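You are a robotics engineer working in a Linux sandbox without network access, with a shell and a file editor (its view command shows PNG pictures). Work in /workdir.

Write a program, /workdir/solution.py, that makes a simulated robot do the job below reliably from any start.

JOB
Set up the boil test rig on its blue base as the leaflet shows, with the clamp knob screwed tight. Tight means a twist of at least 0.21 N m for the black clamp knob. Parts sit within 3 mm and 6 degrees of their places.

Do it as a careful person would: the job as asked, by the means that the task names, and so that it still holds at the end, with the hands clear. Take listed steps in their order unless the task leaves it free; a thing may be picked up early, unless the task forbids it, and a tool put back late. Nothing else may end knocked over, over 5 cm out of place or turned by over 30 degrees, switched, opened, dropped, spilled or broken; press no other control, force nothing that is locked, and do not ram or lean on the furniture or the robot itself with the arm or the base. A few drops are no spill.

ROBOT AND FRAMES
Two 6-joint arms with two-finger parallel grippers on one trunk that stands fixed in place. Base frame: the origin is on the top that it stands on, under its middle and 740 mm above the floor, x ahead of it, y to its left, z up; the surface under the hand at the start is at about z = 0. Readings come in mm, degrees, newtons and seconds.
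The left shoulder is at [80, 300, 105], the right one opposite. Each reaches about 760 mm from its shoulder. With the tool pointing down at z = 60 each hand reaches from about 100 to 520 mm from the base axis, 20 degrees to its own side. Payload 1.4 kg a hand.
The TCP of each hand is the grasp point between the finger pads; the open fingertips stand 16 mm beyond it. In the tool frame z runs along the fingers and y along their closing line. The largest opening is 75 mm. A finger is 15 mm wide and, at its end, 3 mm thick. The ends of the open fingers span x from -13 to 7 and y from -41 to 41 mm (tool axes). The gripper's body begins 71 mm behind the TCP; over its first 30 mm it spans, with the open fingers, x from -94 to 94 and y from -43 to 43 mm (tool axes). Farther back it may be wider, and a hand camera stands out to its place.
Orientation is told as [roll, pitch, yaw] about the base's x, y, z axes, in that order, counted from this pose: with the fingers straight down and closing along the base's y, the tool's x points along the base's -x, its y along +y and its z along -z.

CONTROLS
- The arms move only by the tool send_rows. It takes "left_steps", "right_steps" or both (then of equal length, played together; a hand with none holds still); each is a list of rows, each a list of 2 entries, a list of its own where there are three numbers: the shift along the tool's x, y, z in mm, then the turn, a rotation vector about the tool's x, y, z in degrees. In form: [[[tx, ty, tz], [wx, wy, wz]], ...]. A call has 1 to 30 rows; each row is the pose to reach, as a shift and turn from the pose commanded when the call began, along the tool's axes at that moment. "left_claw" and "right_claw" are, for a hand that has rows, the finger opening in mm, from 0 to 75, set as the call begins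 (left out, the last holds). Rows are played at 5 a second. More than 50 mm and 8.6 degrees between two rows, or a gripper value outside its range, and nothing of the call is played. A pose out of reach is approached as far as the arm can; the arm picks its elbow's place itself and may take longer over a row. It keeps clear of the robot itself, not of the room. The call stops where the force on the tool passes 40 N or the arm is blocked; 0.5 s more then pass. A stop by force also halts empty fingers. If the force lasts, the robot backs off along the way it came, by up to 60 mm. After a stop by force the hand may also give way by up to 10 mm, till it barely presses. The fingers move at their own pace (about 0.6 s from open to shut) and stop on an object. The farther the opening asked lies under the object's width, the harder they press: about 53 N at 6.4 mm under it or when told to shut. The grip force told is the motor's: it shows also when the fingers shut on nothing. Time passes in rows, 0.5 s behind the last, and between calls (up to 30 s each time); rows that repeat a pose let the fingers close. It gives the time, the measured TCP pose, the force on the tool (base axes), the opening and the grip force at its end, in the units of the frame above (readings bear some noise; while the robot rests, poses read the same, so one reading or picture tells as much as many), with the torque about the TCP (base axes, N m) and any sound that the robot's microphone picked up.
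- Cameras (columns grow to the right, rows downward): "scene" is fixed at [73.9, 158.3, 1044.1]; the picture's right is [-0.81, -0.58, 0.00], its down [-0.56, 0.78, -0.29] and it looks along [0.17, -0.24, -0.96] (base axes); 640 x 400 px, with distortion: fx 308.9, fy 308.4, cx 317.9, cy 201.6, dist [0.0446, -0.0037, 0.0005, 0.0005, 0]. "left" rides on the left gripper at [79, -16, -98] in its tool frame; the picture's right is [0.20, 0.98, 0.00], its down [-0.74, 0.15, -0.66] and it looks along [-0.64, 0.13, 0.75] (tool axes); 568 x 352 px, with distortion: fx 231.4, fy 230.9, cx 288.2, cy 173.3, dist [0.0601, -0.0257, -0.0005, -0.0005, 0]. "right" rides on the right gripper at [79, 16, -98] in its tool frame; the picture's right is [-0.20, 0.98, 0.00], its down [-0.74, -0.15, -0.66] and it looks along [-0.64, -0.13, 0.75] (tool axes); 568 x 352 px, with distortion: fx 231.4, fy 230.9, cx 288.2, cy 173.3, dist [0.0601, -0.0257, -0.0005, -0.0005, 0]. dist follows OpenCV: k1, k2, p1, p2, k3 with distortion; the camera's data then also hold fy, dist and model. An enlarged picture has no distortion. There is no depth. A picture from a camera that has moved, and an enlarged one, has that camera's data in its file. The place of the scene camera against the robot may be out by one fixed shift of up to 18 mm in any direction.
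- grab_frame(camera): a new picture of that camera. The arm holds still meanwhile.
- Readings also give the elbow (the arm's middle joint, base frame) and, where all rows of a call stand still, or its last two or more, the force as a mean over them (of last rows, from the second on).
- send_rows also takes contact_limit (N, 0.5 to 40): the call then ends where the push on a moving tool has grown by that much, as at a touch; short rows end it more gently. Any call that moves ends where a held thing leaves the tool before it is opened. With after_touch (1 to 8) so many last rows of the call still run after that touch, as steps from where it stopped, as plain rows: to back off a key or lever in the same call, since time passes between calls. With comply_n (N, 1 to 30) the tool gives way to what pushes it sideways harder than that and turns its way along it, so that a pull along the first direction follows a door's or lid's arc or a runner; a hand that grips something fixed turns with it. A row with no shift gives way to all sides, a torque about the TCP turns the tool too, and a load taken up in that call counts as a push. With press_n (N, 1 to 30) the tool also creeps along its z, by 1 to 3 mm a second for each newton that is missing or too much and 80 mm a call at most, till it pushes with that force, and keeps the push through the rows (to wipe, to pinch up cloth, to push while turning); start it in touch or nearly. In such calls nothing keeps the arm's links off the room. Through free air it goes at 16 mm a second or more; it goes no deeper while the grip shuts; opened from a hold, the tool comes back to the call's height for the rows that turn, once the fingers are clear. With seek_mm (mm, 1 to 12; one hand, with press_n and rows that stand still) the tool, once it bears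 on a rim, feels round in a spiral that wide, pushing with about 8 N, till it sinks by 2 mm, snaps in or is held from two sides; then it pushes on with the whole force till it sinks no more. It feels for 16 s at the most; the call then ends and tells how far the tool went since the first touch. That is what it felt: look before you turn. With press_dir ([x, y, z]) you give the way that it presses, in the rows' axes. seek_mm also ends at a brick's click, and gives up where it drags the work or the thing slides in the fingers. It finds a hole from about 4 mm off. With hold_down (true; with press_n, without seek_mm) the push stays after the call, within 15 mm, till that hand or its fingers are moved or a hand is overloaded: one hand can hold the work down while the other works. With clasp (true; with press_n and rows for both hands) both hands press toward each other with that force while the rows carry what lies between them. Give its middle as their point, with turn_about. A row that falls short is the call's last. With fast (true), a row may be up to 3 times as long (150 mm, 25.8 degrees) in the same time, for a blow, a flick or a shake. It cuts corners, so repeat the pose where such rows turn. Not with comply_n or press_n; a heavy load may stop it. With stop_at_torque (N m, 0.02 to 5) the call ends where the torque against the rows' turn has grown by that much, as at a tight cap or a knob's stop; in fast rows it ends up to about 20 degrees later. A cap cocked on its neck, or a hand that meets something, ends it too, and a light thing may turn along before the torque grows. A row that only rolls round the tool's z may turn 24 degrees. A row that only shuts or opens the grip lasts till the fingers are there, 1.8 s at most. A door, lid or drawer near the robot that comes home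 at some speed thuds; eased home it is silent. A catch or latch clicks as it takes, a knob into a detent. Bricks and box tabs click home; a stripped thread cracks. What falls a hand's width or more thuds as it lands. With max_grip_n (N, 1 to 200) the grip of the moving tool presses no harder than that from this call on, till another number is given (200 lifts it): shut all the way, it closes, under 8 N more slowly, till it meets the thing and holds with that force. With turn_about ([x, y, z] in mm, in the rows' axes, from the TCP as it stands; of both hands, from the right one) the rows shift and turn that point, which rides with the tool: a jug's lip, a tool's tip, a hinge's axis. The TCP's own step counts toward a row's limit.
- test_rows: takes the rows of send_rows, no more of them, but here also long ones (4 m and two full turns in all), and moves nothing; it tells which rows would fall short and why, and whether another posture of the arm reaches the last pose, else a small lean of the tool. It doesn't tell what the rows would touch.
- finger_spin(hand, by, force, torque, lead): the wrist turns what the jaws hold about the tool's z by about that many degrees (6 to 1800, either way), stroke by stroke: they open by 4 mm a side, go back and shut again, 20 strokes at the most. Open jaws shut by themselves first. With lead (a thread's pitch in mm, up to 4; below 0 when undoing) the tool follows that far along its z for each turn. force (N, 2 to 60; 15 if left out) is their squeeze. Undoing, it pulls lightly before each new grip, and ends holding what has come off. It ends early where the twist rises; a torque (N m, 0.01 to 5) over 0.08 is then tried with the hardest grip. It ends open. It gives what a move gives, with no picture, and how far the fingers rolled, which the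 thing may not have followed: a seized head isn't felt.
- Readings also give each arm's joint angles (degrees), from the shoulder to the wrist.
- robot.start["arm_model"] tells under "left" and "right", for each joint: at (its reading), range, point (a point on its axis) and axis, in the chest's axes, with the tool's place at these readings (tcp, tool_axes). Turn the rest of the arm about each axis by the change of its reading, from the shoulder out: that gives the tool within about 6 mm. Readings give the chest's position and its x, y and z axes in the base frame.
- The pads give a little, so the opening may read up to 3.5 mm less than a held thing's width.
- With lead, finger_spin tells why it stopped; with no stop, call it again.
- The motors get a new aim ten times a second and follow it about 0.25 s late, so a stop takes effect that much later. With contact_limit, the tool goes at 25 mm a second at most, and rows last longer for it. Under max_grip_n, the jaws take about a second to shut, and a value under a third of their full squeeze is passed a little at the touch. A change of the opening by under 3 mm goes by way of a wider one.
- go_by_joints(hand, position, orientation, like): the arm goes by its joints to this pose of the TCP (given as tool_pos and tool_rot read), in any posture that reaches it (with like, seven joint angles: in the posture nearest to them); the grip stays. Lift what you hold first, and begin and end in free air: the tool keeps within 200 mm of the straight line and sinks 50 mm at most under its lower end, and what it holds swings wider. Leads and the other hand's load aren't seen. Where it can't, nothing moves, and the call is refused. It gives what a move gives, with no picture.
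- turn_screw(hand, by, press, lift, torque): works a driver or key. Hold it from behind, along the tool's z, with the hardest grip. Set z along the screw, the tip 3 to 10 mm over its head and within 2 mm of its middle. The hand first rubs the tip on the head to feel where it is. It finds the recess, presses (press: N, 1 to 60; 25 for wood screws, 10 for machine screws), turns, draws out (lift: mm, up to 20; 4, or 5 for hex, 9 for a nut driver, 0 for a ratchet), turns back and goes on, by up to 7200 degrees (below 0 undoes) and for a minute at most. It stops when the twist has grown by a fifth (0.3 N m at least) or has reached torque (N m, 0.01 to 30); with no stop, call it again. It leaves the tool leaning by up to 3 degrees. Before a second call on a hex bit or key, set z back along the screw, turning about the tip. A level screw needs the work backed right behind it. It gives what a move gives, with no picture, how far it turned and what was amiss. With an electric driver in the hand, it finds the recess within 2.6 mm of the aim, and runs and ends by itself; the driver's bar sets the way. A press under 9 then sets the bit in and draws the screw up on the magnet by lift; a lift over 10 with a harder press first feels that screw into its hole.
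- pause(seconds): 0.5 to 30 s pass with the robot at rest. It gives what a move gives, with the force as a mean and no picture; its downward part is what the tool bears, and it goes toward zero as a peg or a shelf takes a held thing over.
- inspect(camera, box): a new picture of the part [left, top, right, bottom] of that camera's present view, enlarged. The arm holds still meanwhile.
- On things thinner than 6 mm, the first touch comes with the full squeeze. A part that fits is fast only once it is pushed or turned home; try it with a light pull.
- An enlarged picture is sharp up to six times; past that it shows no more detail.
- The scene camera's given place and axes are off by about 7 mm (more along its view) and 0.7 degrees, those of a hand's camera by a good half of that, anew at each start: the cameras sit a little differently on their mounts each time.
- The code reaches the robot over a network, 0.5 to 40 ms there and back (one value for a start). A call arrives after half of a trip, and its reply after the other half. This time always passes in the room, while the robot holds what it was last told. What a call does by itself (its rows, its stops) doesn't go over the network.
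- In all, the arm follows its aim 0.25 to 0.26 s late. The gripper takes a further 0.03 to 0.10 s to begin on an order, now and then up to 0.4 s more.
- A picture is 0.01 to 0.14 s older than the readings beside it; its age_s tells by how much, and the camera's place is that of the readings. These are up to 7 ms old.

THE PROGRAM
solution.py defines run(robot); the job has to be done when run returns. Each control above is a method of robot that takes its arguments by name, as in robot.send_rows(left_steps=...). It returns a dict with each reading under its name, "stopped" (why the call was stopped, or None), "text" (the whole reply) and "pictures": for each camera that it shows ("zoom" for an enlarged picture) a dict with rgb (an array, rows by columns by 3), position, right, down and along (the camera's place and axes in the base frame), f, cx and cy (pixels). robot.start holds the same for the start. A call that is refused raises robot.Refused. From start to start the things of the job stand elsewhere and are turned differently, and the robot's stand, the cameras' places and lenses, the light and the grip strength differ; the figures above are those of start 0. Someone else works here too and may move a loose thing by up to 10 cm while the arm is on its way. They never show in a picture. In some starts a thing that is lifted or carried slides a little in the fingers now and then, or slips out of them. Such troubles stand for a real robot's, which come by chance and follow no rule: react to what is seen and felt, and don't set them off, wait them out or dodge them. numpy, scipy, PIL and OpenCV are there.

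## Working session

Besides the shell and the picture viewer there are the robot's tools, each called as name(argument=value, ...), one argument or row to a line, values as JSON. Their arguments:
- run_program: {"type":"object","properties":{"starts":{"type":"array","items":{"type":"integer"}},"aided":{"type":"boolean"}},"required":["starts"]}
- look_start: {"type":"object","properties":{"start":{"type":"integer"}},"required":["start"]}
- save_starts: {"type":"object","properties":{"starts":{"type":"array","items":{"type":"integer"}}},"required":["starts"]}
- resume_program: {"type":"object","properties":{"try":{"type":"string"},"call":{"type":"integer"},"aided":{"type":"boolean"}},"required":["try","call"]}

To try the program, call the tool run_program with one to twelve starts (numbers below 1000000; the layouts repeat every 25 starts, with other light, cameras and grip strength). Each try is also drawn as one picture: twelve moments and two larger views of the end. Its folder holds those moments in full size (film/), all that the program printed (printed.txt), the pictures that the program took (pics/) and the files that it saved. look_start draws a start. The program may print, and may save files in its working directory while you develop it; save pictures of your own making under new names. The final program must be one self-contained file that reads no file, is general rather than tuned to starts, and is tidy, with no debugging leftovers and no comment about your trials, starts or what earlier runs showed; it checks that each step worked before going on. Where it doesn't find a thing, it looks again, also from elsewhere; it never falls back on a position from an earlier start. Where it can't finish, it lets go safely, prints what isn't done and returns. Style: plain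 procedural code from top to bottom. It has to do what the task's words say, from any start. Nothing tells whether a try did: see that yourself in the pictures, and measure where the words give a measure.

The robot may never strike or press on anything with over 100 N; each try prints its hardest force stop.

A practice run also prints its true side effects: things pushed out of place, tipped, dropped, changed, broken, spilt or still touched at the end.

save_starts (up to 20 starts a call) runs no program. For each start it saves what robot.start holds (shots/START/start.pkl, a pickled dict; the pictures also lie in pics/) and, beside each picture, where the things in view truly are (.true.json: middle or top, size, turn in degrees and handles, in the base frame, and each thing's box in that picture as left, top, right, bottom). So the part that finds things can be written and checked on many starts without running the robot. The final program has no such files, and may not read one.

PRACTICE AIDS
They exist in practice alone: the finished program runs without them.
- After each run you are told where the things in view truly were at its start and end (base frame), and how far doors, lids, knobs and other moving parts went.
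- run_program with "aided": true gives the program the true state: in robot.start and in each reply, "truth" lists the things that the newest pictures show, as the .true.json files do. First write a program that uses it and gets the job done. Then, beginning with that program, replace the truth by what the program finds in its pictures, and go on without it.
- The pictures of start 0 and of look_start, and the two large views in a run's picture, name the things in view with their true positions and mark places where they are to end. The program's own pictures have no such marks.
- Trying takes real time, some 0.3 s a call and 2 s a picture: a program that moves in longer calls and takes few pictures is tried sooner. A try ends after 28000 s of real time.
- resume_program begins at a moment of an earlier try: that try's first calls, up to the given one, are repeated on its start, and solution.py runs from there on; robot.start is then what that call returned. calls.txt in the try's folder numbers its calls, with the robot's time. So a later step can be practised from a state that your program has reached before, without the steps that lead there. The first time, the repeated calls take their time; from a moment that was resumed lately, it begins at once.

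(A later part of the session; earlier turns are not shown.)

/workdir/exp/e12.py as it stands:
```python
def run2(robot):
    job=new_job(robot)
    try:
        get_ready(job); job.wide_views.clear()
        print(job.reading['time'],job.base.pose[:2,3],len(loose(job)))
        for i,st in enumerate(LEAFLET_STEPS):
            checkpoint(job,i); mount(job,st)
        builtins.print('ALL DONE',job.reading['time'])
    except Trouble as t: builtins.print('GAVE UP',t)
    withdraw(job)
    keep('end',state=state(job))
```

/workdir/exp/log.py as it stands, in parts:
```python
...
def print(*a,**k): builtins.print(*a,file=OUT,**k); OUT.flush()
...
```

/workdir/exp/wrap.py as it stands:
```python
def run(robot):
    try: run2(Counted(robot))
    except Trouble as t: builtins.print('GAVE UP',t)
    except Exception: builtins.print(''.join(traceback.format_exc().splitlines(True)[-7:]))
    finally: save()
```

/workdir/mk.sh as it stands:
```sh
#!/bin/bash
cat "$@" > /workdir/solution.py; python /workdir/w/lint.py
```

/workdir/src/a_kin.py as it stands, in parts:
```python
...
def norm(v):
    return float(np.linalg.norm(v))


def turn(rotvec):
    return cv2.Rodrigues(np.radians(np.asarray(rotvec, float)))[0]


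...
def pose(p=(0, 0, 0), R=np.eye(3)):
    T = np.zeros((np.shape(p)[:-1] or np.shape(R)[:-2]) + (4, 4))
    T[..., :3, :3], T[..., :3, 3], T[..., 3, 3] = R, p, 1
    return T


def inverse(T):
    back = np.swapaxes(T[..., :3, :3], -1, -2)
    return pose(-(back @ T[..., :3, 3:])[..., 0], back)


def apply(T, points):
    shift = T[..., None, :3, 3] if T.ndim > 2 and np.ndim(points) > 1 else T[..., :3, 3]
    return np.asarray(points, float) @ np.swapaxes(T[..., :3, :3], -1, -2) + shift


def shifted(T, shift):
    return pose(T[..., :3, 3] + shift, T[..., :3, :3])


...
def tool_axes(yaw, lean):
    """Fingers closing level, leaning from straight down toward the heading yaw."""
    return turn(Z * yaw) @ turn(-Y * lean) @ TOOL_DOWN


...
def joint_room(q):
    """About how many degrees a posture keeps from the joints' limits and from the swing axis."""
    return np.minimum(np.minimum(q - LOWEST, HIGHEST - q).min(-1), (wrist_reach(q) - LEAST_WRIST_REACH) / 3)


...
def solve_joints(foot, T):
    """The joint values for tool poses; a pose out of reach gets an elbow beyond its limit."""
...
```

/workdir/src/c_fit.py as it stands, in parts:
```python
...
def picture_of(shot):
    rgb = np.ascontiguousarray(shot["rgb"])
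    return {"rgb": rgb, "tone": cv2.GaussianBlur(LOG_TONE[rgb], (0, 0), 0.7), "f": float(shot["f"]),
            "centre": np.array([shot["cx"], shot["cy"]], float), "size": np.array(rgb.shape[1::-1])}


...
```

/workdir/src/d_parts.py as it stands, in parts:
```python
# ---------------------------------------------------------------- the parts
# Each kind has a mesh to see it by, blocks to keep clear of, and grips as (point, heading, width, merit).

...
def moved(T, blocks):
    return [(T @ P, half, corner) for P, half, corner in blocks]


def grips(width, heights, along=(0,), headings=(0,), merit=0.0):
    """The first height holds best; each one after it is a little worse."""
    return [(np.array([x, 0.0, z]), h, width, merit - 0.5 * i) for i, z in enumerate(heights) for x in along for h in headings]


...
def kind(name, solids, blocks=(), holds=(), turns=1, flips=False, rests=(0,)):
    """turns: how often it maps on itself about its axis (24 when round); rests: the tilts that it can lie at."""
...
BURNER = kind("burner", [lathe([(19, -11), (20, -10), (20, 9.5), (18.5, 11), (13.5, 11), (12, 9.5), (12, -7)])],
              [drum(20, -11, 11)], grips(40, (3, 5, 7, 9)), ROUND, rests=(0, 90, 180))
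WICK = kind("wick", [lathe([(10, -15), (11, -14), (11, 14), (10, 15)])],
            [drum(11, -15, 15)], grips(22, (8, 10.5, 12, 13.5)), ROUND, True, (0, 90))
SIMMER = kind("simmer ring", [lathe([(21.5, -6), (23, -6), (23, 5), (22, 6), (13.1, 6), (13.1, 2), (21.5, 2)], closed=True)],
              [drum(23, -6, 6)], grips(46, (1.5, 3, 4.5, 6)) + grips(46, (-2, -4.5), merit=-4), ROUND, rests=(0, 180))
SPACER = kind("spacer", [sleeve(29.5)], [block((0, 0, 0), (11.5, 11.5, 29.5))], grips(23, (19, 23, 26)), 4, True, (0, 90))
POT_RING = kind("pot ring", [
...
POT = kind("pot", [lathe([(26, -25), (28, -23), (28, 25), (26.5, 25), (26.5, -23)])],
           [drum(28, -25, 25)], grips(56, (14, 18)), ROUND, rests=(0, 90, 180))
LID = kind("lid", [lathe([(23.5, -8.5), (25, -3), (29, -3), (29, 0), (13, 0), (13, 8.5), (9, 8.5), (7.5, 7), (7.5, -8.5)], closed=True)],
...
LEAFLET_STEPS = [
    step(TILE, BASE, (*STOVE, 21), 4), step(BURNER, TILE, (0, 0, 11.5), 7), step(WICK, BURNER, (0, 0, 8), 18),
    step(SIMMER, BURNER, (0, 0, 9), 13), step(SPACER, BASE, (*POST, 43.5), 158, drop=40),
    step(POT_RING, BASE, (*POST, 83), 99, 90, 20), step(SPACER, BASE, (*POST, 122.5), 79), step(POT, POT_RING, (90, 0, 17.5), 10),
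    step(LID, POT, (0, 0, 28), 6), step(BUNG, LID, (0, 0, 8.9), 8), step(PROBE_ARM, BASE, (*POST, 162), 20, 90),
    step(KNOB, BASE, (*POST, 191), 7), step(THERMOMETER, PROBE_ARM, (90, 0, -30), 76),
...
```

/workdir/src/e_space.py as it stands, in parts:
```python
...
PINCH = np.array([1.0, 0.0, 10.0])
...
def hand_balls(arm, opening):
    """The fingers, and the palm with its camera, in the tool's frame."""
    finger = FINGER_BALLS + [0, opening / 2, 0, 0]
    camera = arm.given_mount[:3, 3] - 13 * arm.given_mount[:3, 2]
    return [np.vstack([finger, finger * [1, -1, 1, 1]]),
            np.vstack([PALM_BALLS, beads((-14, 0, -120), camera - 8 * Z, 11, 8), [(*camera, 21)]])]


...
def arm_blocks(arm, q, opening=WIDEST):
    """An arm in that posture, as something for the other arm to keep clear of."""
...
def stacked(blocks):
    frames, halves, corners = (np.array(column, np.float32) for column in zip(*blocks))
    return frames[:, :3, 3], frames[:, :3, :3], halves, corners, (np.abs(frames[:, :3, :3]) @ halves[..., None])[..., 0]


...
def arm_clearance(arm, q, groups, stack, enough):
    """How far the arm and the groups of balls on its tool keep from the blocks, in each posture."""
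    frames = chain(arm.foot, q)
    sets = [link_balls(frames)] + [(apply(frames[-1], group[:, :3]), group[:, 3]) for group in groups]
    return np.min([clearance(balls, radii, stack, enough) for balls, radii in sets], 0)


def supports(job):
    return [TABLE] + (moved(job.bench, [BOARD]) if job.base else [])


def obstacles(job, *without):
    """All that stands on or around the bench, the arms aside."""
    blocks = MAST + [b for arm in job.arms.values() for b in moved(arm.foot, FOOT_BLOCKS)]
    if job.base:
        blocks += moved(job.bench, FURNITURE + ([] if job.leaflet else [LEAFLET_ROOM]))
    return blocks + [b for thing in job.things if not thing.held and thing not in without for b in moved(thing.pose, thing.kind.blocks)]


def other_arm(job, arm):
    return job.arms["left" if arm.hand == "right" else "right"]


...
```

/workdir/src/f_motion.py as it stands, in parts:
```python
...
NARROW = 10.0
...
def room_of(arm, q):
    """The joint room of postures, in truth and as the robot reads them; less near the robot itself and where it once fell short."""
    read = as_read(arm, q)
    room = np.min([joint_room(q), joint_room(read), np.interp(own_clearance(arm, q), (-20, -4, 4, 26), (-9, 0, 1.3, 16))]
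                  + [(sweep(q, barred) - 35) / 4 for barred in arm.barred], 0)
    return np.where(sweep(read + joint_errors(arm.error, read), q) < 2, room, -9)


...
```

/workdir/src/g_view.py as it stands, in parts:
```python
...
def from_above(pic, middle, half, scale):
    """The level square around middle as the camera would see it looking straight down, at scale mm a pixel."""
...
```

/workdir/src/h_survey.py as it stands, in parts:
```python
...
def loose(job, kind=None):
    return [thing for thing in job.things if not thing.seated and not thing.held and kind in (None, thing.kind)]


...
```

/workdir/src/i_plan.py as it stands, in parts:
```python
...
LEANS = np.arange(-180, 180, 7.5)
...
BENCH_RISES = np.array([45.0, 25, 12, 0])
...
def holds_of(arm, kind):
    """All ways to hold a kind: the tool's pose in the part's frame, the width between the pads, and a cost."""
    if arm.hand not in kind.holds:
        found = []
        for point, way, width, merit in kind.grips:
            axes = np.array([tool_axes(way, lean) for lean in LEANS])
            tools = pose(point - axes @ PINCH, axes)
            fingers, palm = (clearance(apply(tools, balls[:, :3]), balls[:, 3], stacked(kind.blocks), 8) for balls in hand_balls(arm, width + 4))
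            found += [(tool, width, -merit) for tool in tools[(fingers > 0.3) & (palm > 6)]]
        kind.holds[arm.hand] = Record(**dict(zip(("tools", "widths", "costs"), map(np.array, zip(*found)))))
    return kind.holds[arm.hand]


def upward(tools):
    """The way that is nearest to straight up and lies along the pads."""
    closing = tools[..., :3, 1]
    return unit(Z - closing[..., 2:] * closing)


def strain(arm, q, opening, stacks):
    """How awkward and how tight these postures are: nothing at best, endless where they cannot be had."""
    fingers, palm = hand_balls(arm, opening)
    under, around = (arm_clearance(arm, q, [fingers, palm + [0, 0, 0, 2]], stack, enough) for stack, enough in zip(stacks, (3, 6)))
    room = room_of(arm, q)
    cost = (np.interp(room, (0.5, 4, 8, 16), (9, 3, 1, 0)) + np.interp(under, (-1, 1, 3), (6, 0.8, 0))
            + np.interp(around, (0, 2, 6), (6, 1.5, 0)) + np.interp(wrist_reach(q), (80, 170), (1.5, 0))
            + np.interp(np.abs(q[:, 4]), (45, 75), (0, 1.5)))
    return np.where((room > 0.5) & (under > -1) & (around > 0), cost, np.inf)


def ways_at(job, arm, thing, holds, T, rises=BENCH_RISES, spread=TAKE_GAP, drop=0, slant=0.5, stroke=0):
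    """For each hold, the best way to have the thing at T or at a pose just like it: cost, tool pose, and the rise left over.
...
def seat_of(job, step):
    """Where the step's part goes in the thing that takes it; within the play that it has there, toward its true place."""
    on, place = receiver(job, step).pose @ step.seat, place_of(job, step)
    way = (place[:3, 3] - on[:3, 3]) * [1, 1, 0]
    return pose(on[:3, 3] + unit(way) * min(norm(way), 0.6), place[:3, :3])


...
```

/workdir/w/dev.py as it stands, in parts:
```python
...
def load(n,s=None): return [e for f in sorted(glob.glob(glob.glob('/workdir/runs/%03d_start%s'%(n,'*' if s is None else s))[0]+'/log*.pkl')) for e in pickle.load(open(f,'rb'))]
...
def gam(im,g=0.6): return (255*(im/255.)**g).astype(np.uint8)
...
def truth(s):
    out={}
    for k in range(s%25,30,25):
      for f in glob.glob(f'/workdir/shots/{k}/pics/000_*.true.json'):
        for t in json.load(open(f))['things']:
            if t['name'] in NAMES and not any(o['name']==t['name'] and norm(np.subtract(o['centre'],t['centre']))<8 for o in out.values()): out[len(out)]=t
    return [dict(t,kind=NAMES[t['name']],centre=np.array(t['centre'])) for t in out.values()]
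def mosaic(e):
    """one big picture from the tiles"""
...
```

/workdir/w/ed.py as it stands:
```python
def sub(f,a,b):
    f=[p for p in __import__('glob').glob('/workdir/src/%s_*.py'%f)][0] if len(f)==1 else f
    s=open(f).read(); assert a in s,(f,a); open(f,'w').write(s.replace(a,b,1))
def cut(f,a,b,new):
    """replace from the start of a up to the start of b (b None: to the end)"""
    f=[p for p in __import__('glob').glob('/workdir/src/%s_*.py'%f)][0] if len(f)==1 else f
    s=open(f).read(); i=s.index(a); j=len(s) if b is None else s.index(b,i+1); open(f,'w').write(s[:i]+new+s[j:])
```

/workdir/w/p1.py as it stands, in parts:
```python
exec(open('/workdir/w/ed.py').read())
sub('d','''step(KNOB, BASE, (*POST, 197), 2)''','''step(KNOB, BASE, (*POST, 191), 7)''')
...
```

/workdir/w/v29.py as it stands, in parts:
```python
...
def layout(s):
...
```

```bash
cd /workdir/w; cat > t2.py <<'E'
exec(open('v29.py').read().split("\nif __name__")[0])
job=layout(21)
print([ (t['centre'],t['yaw'],t['tilt'],t['size']) for t in truth(21) if t['kind']=='spacer'])
th=min(loose(job,SPACER),key=lambda t:norm(t.pose[:2,3]-(546,-252))); print(th.pose, job.leaflet.pose[:3,3])
for st in LEAFLET_STEPS[:6]:
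    t=[t for t in loose(job,st.kind) if t is not th][0]; t.pose=seat_of(job,st); t.seated=True; job.mounted.append(t)
st=LEAFLET_STEPS[6]
mid=th.pose[:3,3].copy()
for yaw in range(0,180,30):
  th.pose=pose(mid,turn(Z*yaw)@turn(X*90)); print(yaw,[np.sort(ways_at(job,arm,th,holds_of(arm,SPACER),th.pose).costs)[:2] for arm in job.arms.values()])
E
python t2.py; ls ../shots/21/pics
```

```text
[(array([ 546., -252.,   12.]), 95.0, 90, [23.0, 23.0, 59.0]), (array([ 447., -201.,   39.]), 179.0, 0, [23.0, 23.0, 59.0])]
[[  -0.09   -0.      1.    546.  ]
 [   1.     -0.      0.09 -252.  ]
 [   0.      1.      0.     11.5 ]
 [   0.      0.      0.      1.  ]] [519.  -20.9   0. ]
0 [array([inf, inf]), array([inf, inf])]
30 [array([inf, inf]), array([inf, inf])]
60 [array([inf, inf]), array([inf, inf])]
90 [array([inf, inf]), array([inf, inf])]
120 [array([inf, inf]), array([0.13, 0.26])]
150 [array([inf, inf]), array([3.83, 4.99])]
000_left.json
000_left.png
000_left.true.json
000_right.json
000_right.png
000_right.true.json
000_scene.json
000_scene.png
000_scene.true.json
```

View /workdir/shots/21/pics/000_right.png

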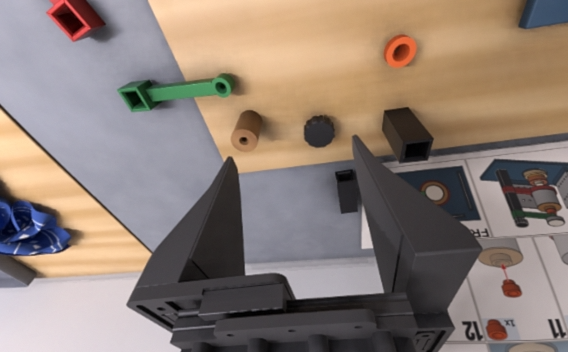

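```bash
cd /workdir/w; cat > e1.py <<'E'
exec(open('/workdir/w/ed.py').read())
sub('d',"grips as (point, heading, width, merit)","grips as (point, turn, width, merit)")
sub('d',"""    return [(np.array([x, 0.0, z]), h, width, merit - 0.5 * i) for i, z in enumerate(heights) for x in along for h in headings]
""","""    return [(np.array([x, 0.0, z]), turn(Z * h), width, merit - 0.5 * i) for i, z in enumerate(heights) for x in along for h in headings]


def by_ends(length):
    return [(np.zeros(3), turn(X * 90), length, -4.0)]
""")
sub('d',"grips(40, (3, 5, 7, 9)),","grips(40, (3, 5, 7, 9)) + by_ends(22),")
sub('d',"grips(22, (8, 10.5, 12, 13.5)),","grips(22, (8, 10.5, 12, 13.5)) + by_ends(30),")
sub('d',"grips(23, (19, 23, 26)),","grips(23, (19, 23, 26)) + by_ends(59),")
sub('d',"grips(56, (14, 18)),","grips(56, (14, 18)) + by_ends(50),")
sub('i',"np.array([tool_axes(way, lean) for lean in LEANS])","way @ np.array([tool_axes(0, lean) for lean in LEANS])")
E
python e1.py; timeout 280 python v29.py 21 > o1.txt 2>&1 & timeout 280 python v29.py 23 24; wait; cat o1.txt
```

```text
23 [314  80] heat  l23/3|burne l23/2|wick ?|simme l23/1|space r60/3v20|pot r r45/6v20|space r45/1|pot l15/1|lid l23/3|bung r30/3|probe r-0/6 V(5s)|knob l30/0|therm r-38/2|draft l-23/3|draft r60/2
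24 [ 314 -120] heat  l23/3|burne l23/2|wick l22/3|simme l22/1|space r60/4v20|pot r r23/6 V(4s)|space r38/4|pot l30/0|lid l30/3|bung r23/3|probe r-0/11 V(4s)|knob r38/1|therm r30/6 V(4s)|draft l38/1|draft l38/1
21 [314 -20] heat  l23/3|burne l23/2|wick l22/3|simme r23/1|space l60/3v20|pot r r-38/4|space NONE(5s)|pot l23/0|lid l-30/6|bung r23/3|probe r45/2|knob r38/1|therm r0/8|draft l38/1|draft l7/5
```

```bash
cd /workdir/w; cat > t2.py <<'E'
exec(open('v29.py').read().split("\nif __name__")[0])
job=layout(21)
th=min(loose(job,SPACER),key=lambda t:norm(t.pose[:2,3]-(546,-252)))
for st in LEAFLET_STEPS[:6]:
    t=[t for t in loose(job,st.kind) if t is not th][0]; t.pose=seat_of(job,st); t.seated=True; job.mounted.append(t)
for t in loose(job):
    if norm(t.pose[:2,3]-th.pose[:2,3])<170: print(t.kind.name,t.pose[:3,3])
for arm in [job.arms['right']]:
    holds=holds_of(arm,SPACER); other=other_arm(job,arm); print(np.unique(holds.widths,return_counts=True))
    around = obstacles(job, th) + arm_blocks(other, other.home, NARROW) + moved(th.pose, SPACER.blocks)
    stacks = stacked(supports(job)), stacked(around)
    for w in (23,59):
      tools=(th.pose@SPACER.same[:,None]@holds.tools[holds.widths==w]).reshape(-1,4,4)
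      tools=tools[(np.abs(tools[:,2,1])<.5)&(tools[:,2,2]<.1)]
      out=[]
      for T in tools:
        P=shifted(T,BENCH_RISES[:,None]*upward(T)); q=solve_joints(arm.foot,P)
        if joint_room(q)[-1]<0: continue
        fingers,palm=hand_balls(arm,w+13)
        r=room_of(arm,q); un,ar=(arm_clearance(arm,q,[fingers,palm+[0,0,0,2]],s,e) for s,e in zip(stacks,(3,6)))
        out.append((min(r.min(),ar.min(),un.min()+1),T[:3,2],r,un,ar,apply(T,PINCH)))
      for o in sorted(out,key=lambda o:-o[0])[:4]: print(w,*[np.round(x,1) for x in o])
E
python t2.py; cat > t3.py <<'E'
exec(open('show.py').read().split("\nif __name__")[0])
L=load(18,21)
best=[]
for i,e in enumerate(L):
    if e['tag']=='pic' and 'tiles' in e:
        C=e['pic']['pose']; p=apply(inverse(C),(540,-240,5)); best.append((abs(p[0]/p[2])+abs(p[1]/p[2])+p[2]/1000,i))
e=L[min(best)[1]]; big=mosaic(e); C=e['pic']['pose']; print(C[:3,3])
pic=picture_of(dict(rgb=big['rgb'],f=big['f'],cx=big['centre'][0],cy=big['centre'][1])); pic['pose']=C
t=from_above(pic,np.array([530,-240,0.]),110,0.35); im=gam(np.clip(np.exp(t['tone'])-20,0,255)); cv2.imwrite('a.png',im[...,::-1])
print([ (n,T[:3,3]) for n,T,h,s in e['state']['things'] if T is not None][:2])
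E
python t3.py
```

```text
spacer [ 546.  -252.    11.5]
knob [ 441. -279.   20.]
(array([23, 59]), array([140,  48]))
23 -0.4 [ 0.7  0.1 -0.7] [16. 16. 16. 16.] [3. 3. 3. 3.] [ 6.   6.   1.7 -0.4] [ 520.1 -254.3   11.5]
23 -0.6 [ 0.6  0.1 -0.8] [16. 16. 16. 16.] [3. 3. 3. 3.] [ 6.   6.   1.3 -0.6] [ 520.1 -254.3   11.5]
23 -0.8 [ 0.7  0.1 -0.7] [16. 16. 16. 16.] [3. 3. 3. 3.] [ 6.   4.5  0.  -0.8] [ 523.1 -254.    11.5]
23 -1.6 [ 0.5  0.  -0.9] [16. 16. 16. 16.] [3. 3. 3. 3.] [ 6.   6.   1.  -1.6] [ 520.1 -254.3   11.5]
59 -9.0 [ 0. -0. -1.] [-9. -9. -9. -9.] [3. 3. 3. 3.] [3.4 3.3 3.3 0.3] [ 546.  -252.    11.5]
59 -9.0 [ 0.  -0.1 -1. ] [-9. -9. -9. -9.] [3. 3. 3. 3.] [-5.6 -7.5 -7.5 -6.9] [ 546.  -252.    11.5]
59 -9.0 [-0.   0.5 -0.9] [-9. -9. -9. -9.] [3. 3. 3. 3.] [6. 6. 6. 6.] [ 546.  -252.    11.5]
59 -9.0 [-0.   0.4 -0.9] [-9. -9. -9. -9.] [3. 3. 3. 3.] [6. 6. 6. 6.] [ 546.  -252.    11.5]
[ 305.28 -170.43  398.23]
[('blue base', array([314.26, -19.57,   9.  ])), ('leaflet', array([504.26, -44.57,   0.  ]))]
```

View /workdir/w/a.png

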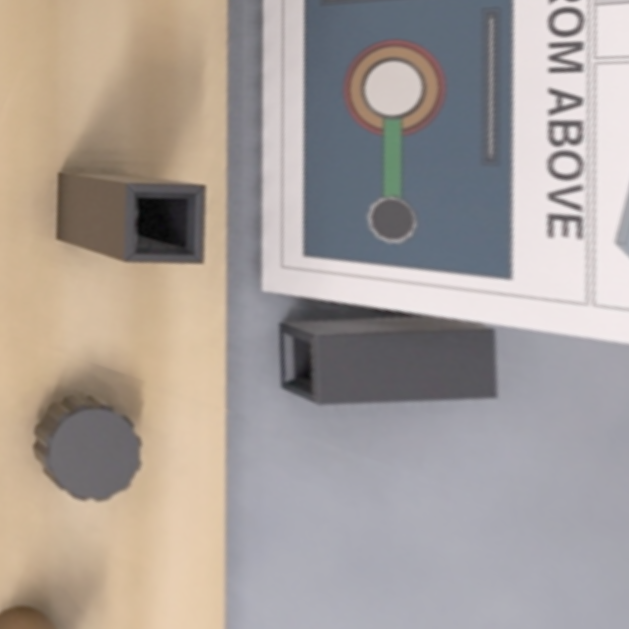

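```bash
cd /workdir/w; cat > e1.py <<'E'
exec(open('/workdir/w/ed.py').read())
sub('i',"np.interp(around, (0, 2, 6), (6, 1.5, 0))","np.interp(around, (-3, 0, 2, 6), (24, 6, 1.5, 0))")
sub('i',"(around > 0), cost","(around > -3), cost")
E
python e1.py; timeout 280 python v29.py 21; cd ..; ./mk.sh src/[a-j]_*.py exp/log.py exp/wrap.py exp/e12.py
```

```text
21 [314 -20] heat  l23/3|burne l23/2|wick l22/3|simme r23/1|space l60/3v20|pot r r-38/4|space r38/13|pot l23/0|lid l-30/6|bung r23/3|probe r45/2|knob r38/1|therm r0/8|draft l38/1|draft l7/5
```

run_program(
  starts=[26,27,29,31,34,35,37,41,42,46],
)

```text
start 26: the program ran to its end; ended at 1556 s after 1395 calls; force stops 0; side effects: none; picture: runs/032_start26/film.png
truly, at the start (base frame, mm): round heat tile middle [138.0, -171.0, 7.0], turned -147.0 degrees; brass test burner middle [187.0, -70.0, 18.0], turned 146.0 degrees; copper simmer ring middle [188.0, 55.0, 13.0], turned 6.0 degrees; black spacer middle [163.0, -264.0, 30.0], turned 116.0 degrees; black spacer middle [381.0, -357.0, 39.0], turned -167.0 degrees; red pot ring middle [442.0, -460.0, 19.0], turned -142.0 degrees; small test pot middle [344.0, 192.0, 34.0], turned -143.0 degrees; cork lid middle [135.0, 213.0, 9.0], turned -13.0 degrees; orange probe bung middle [408.0, -296.0, 18.0], turned -87.0 degrees; green probe arm middle [275.0, -513.0, 14.0], turned 1.0 degrees; dial thermometer middle [450.0, -126.0, 30.0], turned -17.0 degrees; draft screen middle [423.0, 55.0, 54.0], turned -90.0 degrees; draft screen middle [423.0, 180.0, 54.0], turned -90.0 degrees; black clamp knob middle [101.0, -472.0, 11.0], turned -145.0 degrees; blue rig base middle [314.0, -120.0, 102.0], turned -90.0 degrees; boil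 test rig board middle [344.0, -120.0, 25.0], turned -90.0 degrees
truly, at the end (base frame, mm): round heat tile middle [309.0, -98.0, 30.0], turned -118.0 degrees; brass test burner middle [309.0, -97.0, 42.0], turned -71.0 degrees; white wick roll middle [308.0, -98.0, 49.0], turned -54.0 degrees; copper simmer ring middle [309.0, -97.0, 50.0], turned 37.0 degrees; black spacer middle [307.0, -188.0, 131.0], turned 90.0 degrees; black spacer middle [307.0, -188.0, 52.0], turned 179.0 degrees; red pot ring middle [308.0, -132.0, 92.0], turned -90.0 degrees; small test pot middle [309.0, -97.0, 111.0], turned -125.0 degrees; cork lid middle [309.0, -97.0, 138.0], turned -72.0 degrees; orange probe bung middle [309.0, -97.0, 147.0], turned -102.0 degrees; green probe arm middle [308.0, -145.0, 171.0], turned -91.0 degrees; dial thermometer middle [309.0, -98.0, 141.0], turned 133.0 degrees; draft screen middle [368.0, -99.0, 68.0], turned -91.0 degrees; draft screen middle [308.0, -32.0, 68.0], turned 179.0 degrees; black clamp knob middle [308.0, -188.0, 192.0], turned -9.0 degrees; blue rig base middle [313.0, -120.0, 102.0], turned -91.0 degrees
ALL DONE 1547.0

start 27: the program ran to its end; ended at 1981 s after 1711 calls; force stops 0; side effects: none; picture: runs/032_start27/film.png
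truly, at the start (base frame, mm): round heat tile middle [359.0, 419.0, 16.0], turned 87.0 degrees; brass test burner middle [374.0, 350.0, 20.0], turned -108.0 degrees; white wick roll middle [520.0, 316.0, 11.0], turned 90.0 degrees; copper simmer ring middle [399.0, -78.0, 15.0], turned -82.0 degrees; black spacer middle [318.0, -261.0, 39.0], turned -28.0 degrees; black spacer middle [268.0, -282.0, 39.0], turned -163.0 degrees; red pot ring middle [39.0, -140.0, 10.0], turned 6.0 degrees; small test pot middle [130.0, 162.0, 25.0], turned -16.0 degrees; cork lid middle [361.0, 511.0, 9.0], turned -54.0 degrees; orange probe bung middle [199.0, 8.0, 18.0], turned 139.0 degrees; green probe arm middle [470.0, -257.0, 19.0], turned -89.0 degrees; dial thermometer middle [180.0, -67.0, 21.0], turned -147.0 degrees; draft screen middle [425.0, 255.0, 54.0], turned -90.0 degrees; draft screen middle [425.0, 380.0, 54.0], turned -90.0 degrees; black clamp knob middle [216.0, -361.0, 11.0], turned 31.0 degrees; boil test rig board middle [344.0, 80.0, 25.0], turned -90.0 degrees
truly, at the end (base frame, mm): round heat tile middle [309.0, 101.0, 30.0], turned 89.0 degrees; brass test burner middle [309.0, 101.0, 42.0], turned -78.0 degrees; white wick roll middle [309.0, 100.0, 49.0], turned -167.0 degrees; copper simmer ring middle [309.0, 100.0, 50.0], turned 8.0 degrees; black spacer middle [308.0, 12.0, 131.0], turned 0.0 degrees; black spacer middle [308.0, 12.0, 52.0], turned 180.0 degrees; red pot ring middle [308.0, 68.0, 92.0], turned -90.0 degrees; small test pot middle [308.0, 101.0, 111.0], turned -90.0 degrees; cork lid middle [308.0, 101.0, 138.0], turned 139.0 degrees; orange probe bung middle [309.0, 101.0, 147.0], turned 123.0 degrees; green probe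 arm middle [308.0, 55.0, 171.0], turned -90.0 degrees; dial thermometer middle [308.0, 101.0, 141.0], turned 3.0 degrees; draft screen middle [308.0, 168.0, 68.0], turned 180.0 degrees; draft screen middle [368.0, 102.0, 68.0], turned 90.0 degrees; black clamp knob middle [308.0, 12.0, 192.0], turned -39.0 degrees; blue rig base middle [313.0, 80.0, 102.0], turned -90.0 degrees
ALL DONE 1973.8

start 29: the program ran to its end; ended at 1630 s after 1512 calls; force stops 0; side effects: none; picture: runs/032_start29/film.png
truly, at the start (base frame, mm): round heat tile middle [432.0, 125.0, 16.0], turned 25.0 degrees; brass test burner middle [99.0, 128.0, 11.0], turned 136.0 degrees; white wick roll middle [361.0, 453.0, 24.0], turned 100.0 degrees; copper simmer ring middle [204.0, 466.0, 12.0], turned 17.0 degrees; black spacer middle [454.0, 1.0, 39.0], turned 120.0 degrees; black spacer middle [189.0, -357.0, 30.0], turned 140.0 degrees; red pot ring middle [396.0, -115.0, 19.0], turned -141.0 degrees; small test pot middle [178.0, 187.0, 31.0], turned -39.0 degrees; orange probe bung middle [276.0, -314.0, 9.0], turned -64.0 degrees; green probe arm middle [402.0, -336.0, 15.0], turned 128.0 degrees; dial thermometer middle [202.0, -275.0, 30.0], turned 131.0 degrees; draft screen middle [425.0, 255.0, 54.0], turned -90.0 degrees; draft screen middle [425.0, 380.0, 54.0], turned -90.0 degrees; black clamp knob middle [242.0, -122.0, 20.0], turned 42.0 degrees; boil test rig board middle [344.0, 80.0, 25.0], turned -90.0 degrees; blue rig base middle [314.0, 80.0, 102.0], turned -90.0 degrees
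truly, at the end (base frame, mm): round heat tile middle [307.0, 101.0, 30.0], turned 26.0 degrees; brass test burner middle [306.0, 100.0, 42.0], turned 3.0 degrees; white wick roll middle [306.0, 100.0, 49.0], turned 58.0 degrees; copper simmer ring middle [306.0, 100.0, 50.0], turned 150.0 degrees; black spacer middle [307.0, 12.0, 52.0], turned 180.0 degrees; black spacer middle [307.0, 12.0, 131.0], turned 180.0 degrees; red pot ring middle [307.0, 68.0, 92.0], turned -90.0 degrees; small test pot middle [307.0, 103.0, 111.0], turned -83.0 degrees; cork lid middle [307.0, 102.0, 138.0], turned -12.0 degrees; orange probe bung middle [308.0, 102.0, 147.0], turned -62.0 degrees; green probe arm middle [307.0, 55.0, 171.0], turned -91.0 degrees; dial thermometer middle [308.0, 100.0, 141.0], turned 81.0 degrees; draft screen middle [308.0, 168.0, 68.0], turned 179.0 degrees; draft screen middle [365.0, 101.0, 68.0], turned 89.0 degrees; black clamp knob middle [307.0, 12.0, 192.0], turned 105.0 degrees; blue rig base middle [312.0, 80.0, 102.0], turned -91.0 degrees
ALL DONE 1621.3

start 31: the program ran to its end; ended at 1573 s after 1421 calls; force stops 0; side effects: none; picture: runs/032_start31/film.png
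truly, at the start (base frame, mm): round heat tile middle [56.0, 102.0, 7.0], turned 94.0 degrees; brass test burner middle [186.0, -201.0, 18.0], turned 145.0 degrees; white wick roll middle [120.0, -129.0, 15.0], turned 103.0 degrees; copper simmer ring middle [158.0, 29.0, 6.0], turned -146.0 degrees; black spacer middle [478.0, -230.0, 39.0], turned -91.0 degrees; black spacer middle [455.0, -340.0, 39.0], turned -21.0 degrees; red pot ring middle [341.0, -310.0, 19.0], turned 67.0 degrees; small test pot middle [253.0, 284.0, 30.0], turned 172.0 degrees; cork lid middle [141.0, 204.0, 9.0], turned 96.0 degrees; orange probe bung middle [200.0, -404.0, 18.0], turned 144.0 degrees; green probe arm middle [434.0, -536.0, 15.0], turned 66.0 degrees; dial thermometer middle [159.0, -463.0, 21.0], turned -77.0 degrees; draft screen middle [425.0, 55.0, 54.0], turned -90.0 degrees; draft screen middle [425.0, 180.0, 54.0], turned -90.0 degrees; black clamp knob middle [470.0, -386.0, 20.0], turned -9.0 degrees; blue rig base middle [314.0, -120.0, 102.0], turned -90.0 degrees
truly, at the end (base frame, mm): round heat tile middle [309.0, -97.0, 30.0], turned 111.0 degrees; brass test burner middle [310.0, -98.0, 42.0], turned -64.0 degrees; white wick roll middle [310.0, -98.0, 49.0], turned 62.0 degrees; copper simmer ring middle [310.0, -98.0, 50.0], turned -101.0 degrees; black spacer middle [309.0, -188.0, 131.0], turned -90.0 degrees; black spacer middle [309.0, -188.0, 53.0], turned -1.0 degrees; red pot ring middle [309.0, -132.0, 92.0], turned -90.0 degrees; small test pot middle [309.0, -96.0, 111.0], turned 6.0 degrees; cork lid middle [309.0, -96.0, 138.0], turned 35.0 degrees; orange probe bung middle [309.0, -96.0, 147.0], turned 100.0 degrees; green probe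 arm middle [308.0, -144.0, 171.0], turned -90.0 degrees; dial thermometer middle [309.0, -97.0, 141.0], turned 168.0 degrees; draft screen middle [369.0, -98.0, 68.0], turned -90.0 degrees; draft screen middle [309.0, -30.0, 68.0], turned -180.0 degrees; black clamp knob middle [308.0, -187.0, 192.0], turned -48.0 degrees; blue rig base middle [314.0, -120.0, 102.0], turned -90.0 degrees
ALL DONE 1565.7

start 34: the program ran to its end; ended at 1476 s after 1373 calls; force stops 0; side effects: none; picture: runs/032_start34/film.png
truly, at the start (base frame, mm): round heat tile middle [187.0, 238.0, 14.0], turned 102.0 degrees; brass test burner middle [179.0, 391.0, 16.0], turned 151.0 degrees; white wick roll middle [375.0, 431.0, 24.0], turned 102.0 degrees; copper simmer ring middle [428.0, 194.0, 15.0], turned 131.0 degrees; black spacer middle [68.0, -96.0, 30.0], turned 73.0 degrees; black spacer middle [493.0, -117.0, 39.0], turned 102.0 degrees; red pot ring middle [293.0, -112.0, 19.0], turned -169.0 degrees; small test pot middle [516.0, 451.0, 30.0], turned -69.0 degrees; cork lid middle [179.0, 493.0, 14.0], turned 48.0 degrees; orange probe bung middle [438.0, 4.0, 18.0], turned 163.0 degrees; green probe arm middle [431.0, -270.0, 10.0], turned 152.0 degrees; dial thermometer middle [425.0, -88.0, 30.0], turned 159.0 degrees; draft screen middle [425.0, 355.0, 54.0], turned -90.0 degrees; draft screen middle [425.0, 480.0, 54.0], turned -90.0 degrees; black clamp knob middle [165.0, 55.0, 15.0], turned 94.0 degrees; blue bandana middle [470.0, -568.0, 25.0]
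truly, at the end (base frame, mm): round heat tile middle [310.0, 203.0, 30.0], turned 98.0 degrees; brass test burner middle [310.0, 202.0, 42.0], turned -145.0 degrees; white wick roll middle [311.0, 201.0, 49.0], turned 135.0 degrees; copper simmer ring middle [311.0, 201.0, 50.0], turned 115.0 degrees; black spacer middle [311.0, 113.0, 52.0], turned -180.0 degrees; black spacer middle [311.0, 113.0, 131.0], turned -180.0 degrees; red pot ring middle [310.0, 169.0, 92.0], turned -90.0 degrees; small test pot middle [311.0, 203.0, 111.0], turned -143.0 degrees; cork lid middle [311.0, 203.0, 138.0], turned -12.0 degrees; orange probe bung middle [310.0, 203.0, 147.0], turned -73.0 degrees; green probe arm middle [310.0, 157.0, 171.0], turned -90.0 degrees; dial thermometer middle [311.0, 202.0, 141.0], turned 35.0 degrees; draft screen middle [309.0, 271.0, 68.0], turned -180.0 degrees; draft screen middle [370.0, 204.0, 68.0], turned 90.0 degrees; black clamp knob middle [310.0, 113.0, 192.0], turned -81.0 degrees; blue rig base middle [315.0, 181.0, 102.0], turned -90.0 degrees
ALL DONE 1468.8

start 35: the program ran to its end; ended at 1451 s after 1315 calls; force stops 0; side effects: none; picture: runs/032_start35/film.png
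truly, at the start (base frame, mm): round heat tile middle [450.0, 138.0, 16.0], turned -44.0 degrees; brass test burner middle [180.0, 146.0, 16.0], turned -74.0 degrees; white wick roll middle [471.0, 236.0, 24.0], turned -115.0 degrees; copper simmer ring middle [350.0, 317.0, 15.0], turned 9.0 degrees; black spacer middle [460.0, -277.0, 39.0], turned -64.0 degrees; black spacer middle [422.0, -339.0, 12.0], turned -87.0 degrees; red pot ring middle [319.0, -139.0, 19.0], turned -90.0 degrees; small test pot middle [133.0, -50.0, 25.0], turned -141.0 degrees; cork lid middle [298.0, 459.0, 18.0], turned -36.0 degrees; orange probe bung middle [508.0, -158.0, 9.0], turned 51.0 degrees; green probe arm middle [178.0, -300.0, 10.0], turned -35.0 degrees; dial thermometer middle [397.0, -128.0, 30.0], turned 92.0 degrees; draft screen middle [425.0, 255.0, 54.0], turned -90.0 degrees; draft screen middle [425.0, 380.0, 54.0], turned -90.0 degrees; black clamp knob middle [74.0, -57.0, 11.0], turned -44.0 degrees; boil test rig board middle [344.0, 80.0, 25.0], turned -90.0 degrees
truly, at the end (base frame, mm): round heat tile middle [308.0, 103.0, 30.0], turned -14.0 degrees; brass test burner middle [308.0, 103.0, 42.0], turned -33.0 degrees; white wick roll middle [308.0, 103.0, 49.0], turned 111.0 degrees; copper simmer ring middle [307.0, 103.0, 50.0], turned 68.0 degrees; black spacer middle [307.0, 12.0, 131.0], turned 90.0 degrees; black spacer middle [308.0, 12.0, 52.0], turned 179.0 degrees; red pot ring middle [308.0, 68.0, 92.0], turned -90.0 degrees; small test pot middle [307.0, 103.0, 111.0], turned -68.0 degrees; cork lid middle [307.0, 103.0, 138.0], turned -77.0 degrees; orange probe bung middle [308.0, 103.0, 147.0], turned 112.0 degrees; green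 probe arm middle [308.0, 56.0, 171.0], turned -91.0 degrees; dial thermometer middle [309.0, 103.0, 141.0], turned 91.0 degrees; draft screen middle [308.0, 170.0, 68.0], turned 180.0 degrees; draft screen middle [370.0, 102.0, 68.0], turned 90.0 degrees; black clamp knob middle [307.0, 12.0, 192.0], turned -26.0 degrees; blue rig base middle [313.0, 80.0, 102.0], turned -90.0 degrees
ALL DONE 1441.8

start 37: the program ran to its end; ended at 1449 s after 1317 calls; force stops 0; side effects: none; picture: runs/032_start37/film.png
truly, at the start (base frame, mm): round heat tile middle [135.0, 67.0, 7.0], turned -178.0 degrees; brass test burner middle [366.0, 24.0, 20.0], turned 124.0 degrees; white wick roll middle [125.0, -80.0, 15.0], turned 71.0 degrees; copper simmer ring middle [196.0, -190.0, 15.0], turned 94.0 degrees; black spacer middle [417.0, -181.0, 39.0], turned 99.0 degrees; black spacer middle [203.0, -16.0, 39.0], turned -6.0 degrees; red pot ring middle [428.0, -490.0, 19.0], turned -177.0 degrees; small test pot middle [242.0, 285.0, 30.0], turned -179.0 degrees; cork lid middle [273.0, 90.0, 18.0], turned -151.0 degrees; orange probe bung middle [553.0, -441.0, 9.0], turned -109.0 degrees; green probe arm middle [387.0, -269.0, 19.0], turned 158.0 degrees; dial thermometer middle [140.0, -429.0, 12.0], turned 126.0 degrees; draft screen middle [425.0, 55.0, 54.0], turned -90.0 degrees; draft screen middle [425.0, 180.0, 54.0], turned -90.0 degrees; black clamp knob middle [412.0, -585.0, 11.0], turned 150.0 degrees; teal pack towel middle [165.0, -862.0, 21.0]
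truly, at the end (base frame, mm): round heat tile middle [309.0, -97.0, 30.0], turned -120.0 degrees; brass test burner middle [308.0, -98.0, 42.0], turned 125.0 degrees; white wick roll middle [308.0, -98.0, 49.0], turned 11.0 degrees; copper simmer ring middle [307.0, -98.0, 50.0], turned 82.0 degrees; black spacer middle [308.0, -187.0, 53.0], turned -1.0 degrees; black spacer middle [308.0, -188.0, 131.0], turned -90.0 degrees; red pot ring middle [309.0, -131.0, 92.0], turned -90.0 degrees; small test pot middle [309.0, -98.0, 111.0], turned -177.0 degrees; cork lid middle [308.0, -99.0, 138.0], turned 179.0 degrees; orange probe bung middle [309.0, -98.0, 147.0], turned -60.0 degrees; green probe arm middle [308.0, -144.0, 171.0], turned -91.0 degrees; dial thermometer middle [310.0, -98.0, 141.0], turned 180.0 degrees; draft screen middle [369.0, -98.0, 68.0], turned -90.0 degrees; draft screen middle [309.0, -31.0, 68.0], turned 180.0 degrees; black clamp knob middle [308.0, -187.0, 192.0], turned -107.0 degrees; blue rig base middle [314.0, -119.0, 102.0], turned -90.0 degrees
ALL DONE 1441.4

start 41: the program ran to its end; ended at 1208 s after 1036 calls; force stops 0; side effects: none; picture: runs/032_start41/film.png
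truly, at the start (base frame, mm): round heat tile middle [294.0, 382.0, 12.0], turned -82.0 degrees; brass test burner middle [402.0, 402.0, 11.0], turned 50.0 degrees; white wick roll middle [573.0, 262.0, 15.0], turned -167.0 degrees; copper simmer ring middle [140.0, 161.0, 6.0], turned 154.0 degrees; black spacer middle [155.0, -346.0, 30.0], turned -84.0 degrees; black spacer middle [304.0, -449.0, 12.0], turned -177.0 degrees; red pot ring middle [481.0, -434.0, 15.0], turned 140.0 degrees; small test pot middle [176.0, 269.0, 30.0], turned -171.0 degrees; cork lid middle [111.0, 2.0, 9.0], turned -7.0 degrees; orange probe bung middle [277.0, -532.0, 9.0], turned -143.0 degrees; green probe arm middle [390.0, -198.0, 19.0], turned 173.0 degrees; draft screen middle [425.0, 155.0, 54.0], turned -90.0 degrees; draft screen middle [426.0, 280.0, 54.0], turned -90.0 degrees; black clamp knob middle [256.0, -319.0, 20.0], turned -117.0 degrees; blue rig base middle [314.0, -20.0, 102.0], turned -90.0 degrees; boil test rig board middle [344.0, -20.0, 25.0], turned -90.0 degrees
truly, at the end (base frame, mm): round heat tile middle [310.0, 2.0, 30.0], turned -37.0 degrees; brass test burner middle [310.0, 2.0, 42.0], turned 63.0 degrees; white wick roll middle [310.0, 2.0, 49.0], turned 159.0 degrees; copper simmer ring middle [310.0, 2.0, 50.0], turned 63.0 degrees; black spacer middle [309.0, -88.0, 53.0], turned -90.0 degrees; black spacer middle [309.0, -88.0, 132.0], turned -180.0 degrees; red pot ring middle [309.0, -32.0, 90.0], turned -90.0 degrees; small test pot middle [309.0, 3.0, 108.0], turned 88.0 degrees; cork lid middle [309.0, 3.0, 135.0], turned 21.0 degrees; orange probe bung middle [261.0, -192.0, 19.0], turned 61.0 degrees; green probe arm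 middle [390.0, -198.0, 19.0], turned 172.0 degrees; dial thermometer middle [178.0, -253.0, 30.0], turned 120.0 degrees; draft screen middle [424.0, 155.0, 54.0], turned -90.0 degrees; draft screen middle [426.0, 280.0, 54.0], turned -90.0 degrees; black clamp knob middle [256.0, -319.0, 20.0], turned -117.0 degrees; blue rig base middle [314.0, -20.0, 102.0], turned -90.0 degrees
GAVE UP the bung could not be put in place

start 42: the program ran to its end; ended at 1478 s after 1379 calls; force stops 0; side effects: none; picture: runs/032_start42/film.png
truly, at the start (base frame, mm): round heat tile middle [142.0, 418.0, 16.0], turned 29.0 degrees; brass test burner middle [154.0, 252.0, 20.0], turned 57.0 degrees; white wick roll middle [333.0, 385.0, 24.0], turned -109.0 degrees; copper simmer ring middle [404.0, 71.0, 15.0], turned -117.0 degrees; black spacer middle [406.0, -51.0, 39.0], turned 29.0 degrees; black spacer middle [358.0, -86.0, 39.0], turned -77.0 degrees; red pot ring middle [486.0, -239.0, 10.0], turned 104.0 degrees; small test pot middle [221.0, 330.0, 34.0], turned 90.0 degrees; cork lid middle [67.0, 103.0, 9.0], turned 70.0 degrees; orange probe bung middle [306.0, -272.0, 18.0], turned 66.0 degrees; green probe arm middle [196.0, -276.0, 19.0], turned 63.0 degrees; dial thermometer middle [173.0, -118.0, 30.0], turned 94.0 degrees; draft screen middle [375.0, 255.0, 54.0], turned -90.0 degrees; draft screen middle [375.0, 380.0, 54.0], turned -90.0 degrees; black clamp knob middle [88.0, 8.0, 11.0], turned 15.0 degrees; boil test rig leaflet middle [554.0, 80.0, 133.0], turned -90.0 degrees
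truly, at the end (base frame, mm): round heat tile middle [260.0, 103.0, 30.0], turned 56.0 degrees; brass test burner middle [261.0, 103.0, 42.0], turned -31.0 degrees; white wick roll middle [261.0, 104.0, 49.0], turned -57.0 degrees; copper simmer ring middle [261.0, 103.0, 50.0], turned -163.0 degrees; black spacer middle [260.0, 13.0, 53.0], turned 90.0 degrees; black spacer middle [260.0, 13.0, 131.0], turned -90.0 degrees; red pot ring middle [260.0, 69.0, 92.0], turned -90.0 degrees; small test pot middle [260.0, 102.0, 111.0], turned -57.0 degrees; cork lid middle [260.0, 103.0, 138.0], turned 8.0 degrees; orange probe bung middle [261.0, 103.0, 147.0], turned 155.0 degrees; green probe arm middle [259.0, 56.0, 171.0], turned -90.0 degrees; dial thermometer middle [260.0, 102.0, 141.0], turned 21.0 degrees; draft screen middle [259.0, 170.0, 68.0], turned -180.0 degrees; draft screen middle [320.0, 103.0, 68.0], turned 90.0 degrees; black clamp knob middle [260.0, 13.0, 192.0], turned -88.0 degrees; blue rig base middle [265.0, 81.0, 102.0], turned -90.0 degrees
ALL DONE 1470.6

start 46: the program ran to its end; ended at 1815 s after 1675 calls; force stops 0; side effects: none; picture: runs/032_start46/film.png
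truly, at the start (base frame, mm): round heat tile middle [60.0, 99.0, 7.0], turned 31.0 degrees; brass test burner middle [197.0, -53.0, 20.0], turned -78.0 degrees; white wick roll middle [202.0, 57.0, 24.0], turned 124.0 degrees; copper simmer ring middle [265.0, 121.0, 15.0], turned -5.0 degrees; black spacer middle [546.0, -252.0, 12.0], turned 95.0 degrees; black spacer middle [447.0, -201.0, 39.0], turned 179.0 degrees; red pot ring middle [258.0, -478.0, 10.0], turned 15.0 degrees; small test pot middle [360.0, 409.0, 25.0], turned -146.0 degrees; cork lid middle [177.0, 331.0, 14.0], turned 168.0 degrees; orange probe bung middle [379.0, -208.0, 18.0], turned -19.0 degrees; green probe arm middle [379.0, -407.0, 18.0], turned -90.0 degrees; dial thermometer middle [177.0, -314.0, 21.0], turned -27.0 degrees; draft screen middle [425.0, 155.0, 54.0], turned -90.0 degrees; draft screen middle [425.0, 280.0, 54.0], turned -90.0 degrees; black clamp knob middle [441.0, -279.0, 20.0], turned 19.0 degrees; blue rig base middle [314.0, -20.0, 102.0], turned -90.0 degrees
truly, at the end (base frame, mm): round heat tile middle [306.0, 1.0, 30.0], turned 28.0 degrees; brass test burner middle [307.0, 1.0, 42.0], turned -126.0 degrees; white wick roll middle [307.0, 1.0, 49.0], turned 7.0 degrees; copper simmer ring middle [308.0, 0.0, 50.0], turned 54.0 degrees; black spacer middle [303.0, -89.0, 131.0], turned 178.0 degrees; black spacer middle [303.0, -89.0, 53.0], turned 178.0 degrees; red pot ring middle [305.0, -33.0, 92.0], turned -92.0 degrees; small test pot middle [307.0, 2.0, 111.0], turned 178.0 degrees; cork lid middle [308.0, 2.0, 138.0], turned -73.0 degrees; orange probe bung middle [308.0, 1.0, 147.0], turned 130.0 degrees; green probe arm middle [305.0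, -45.0, 171.0], turned -92.0 degrees; dial thermometer middle [307.0, 1.0, 141.0], turned 141.0 degrees; draft screen middle [367.0, -1.0, 68.0], turned -92.0 degrees; draft screen middle [308.0, 69.0, 68.0], turned 178.0 degrees; black clamp knob middle [303.0, -89.0, 192.0], turned 6.0 degrees; blue rig base middle [310.0, -21.0, 102.0], turned -92.0 degrees
ALL DONE 1807.5
```

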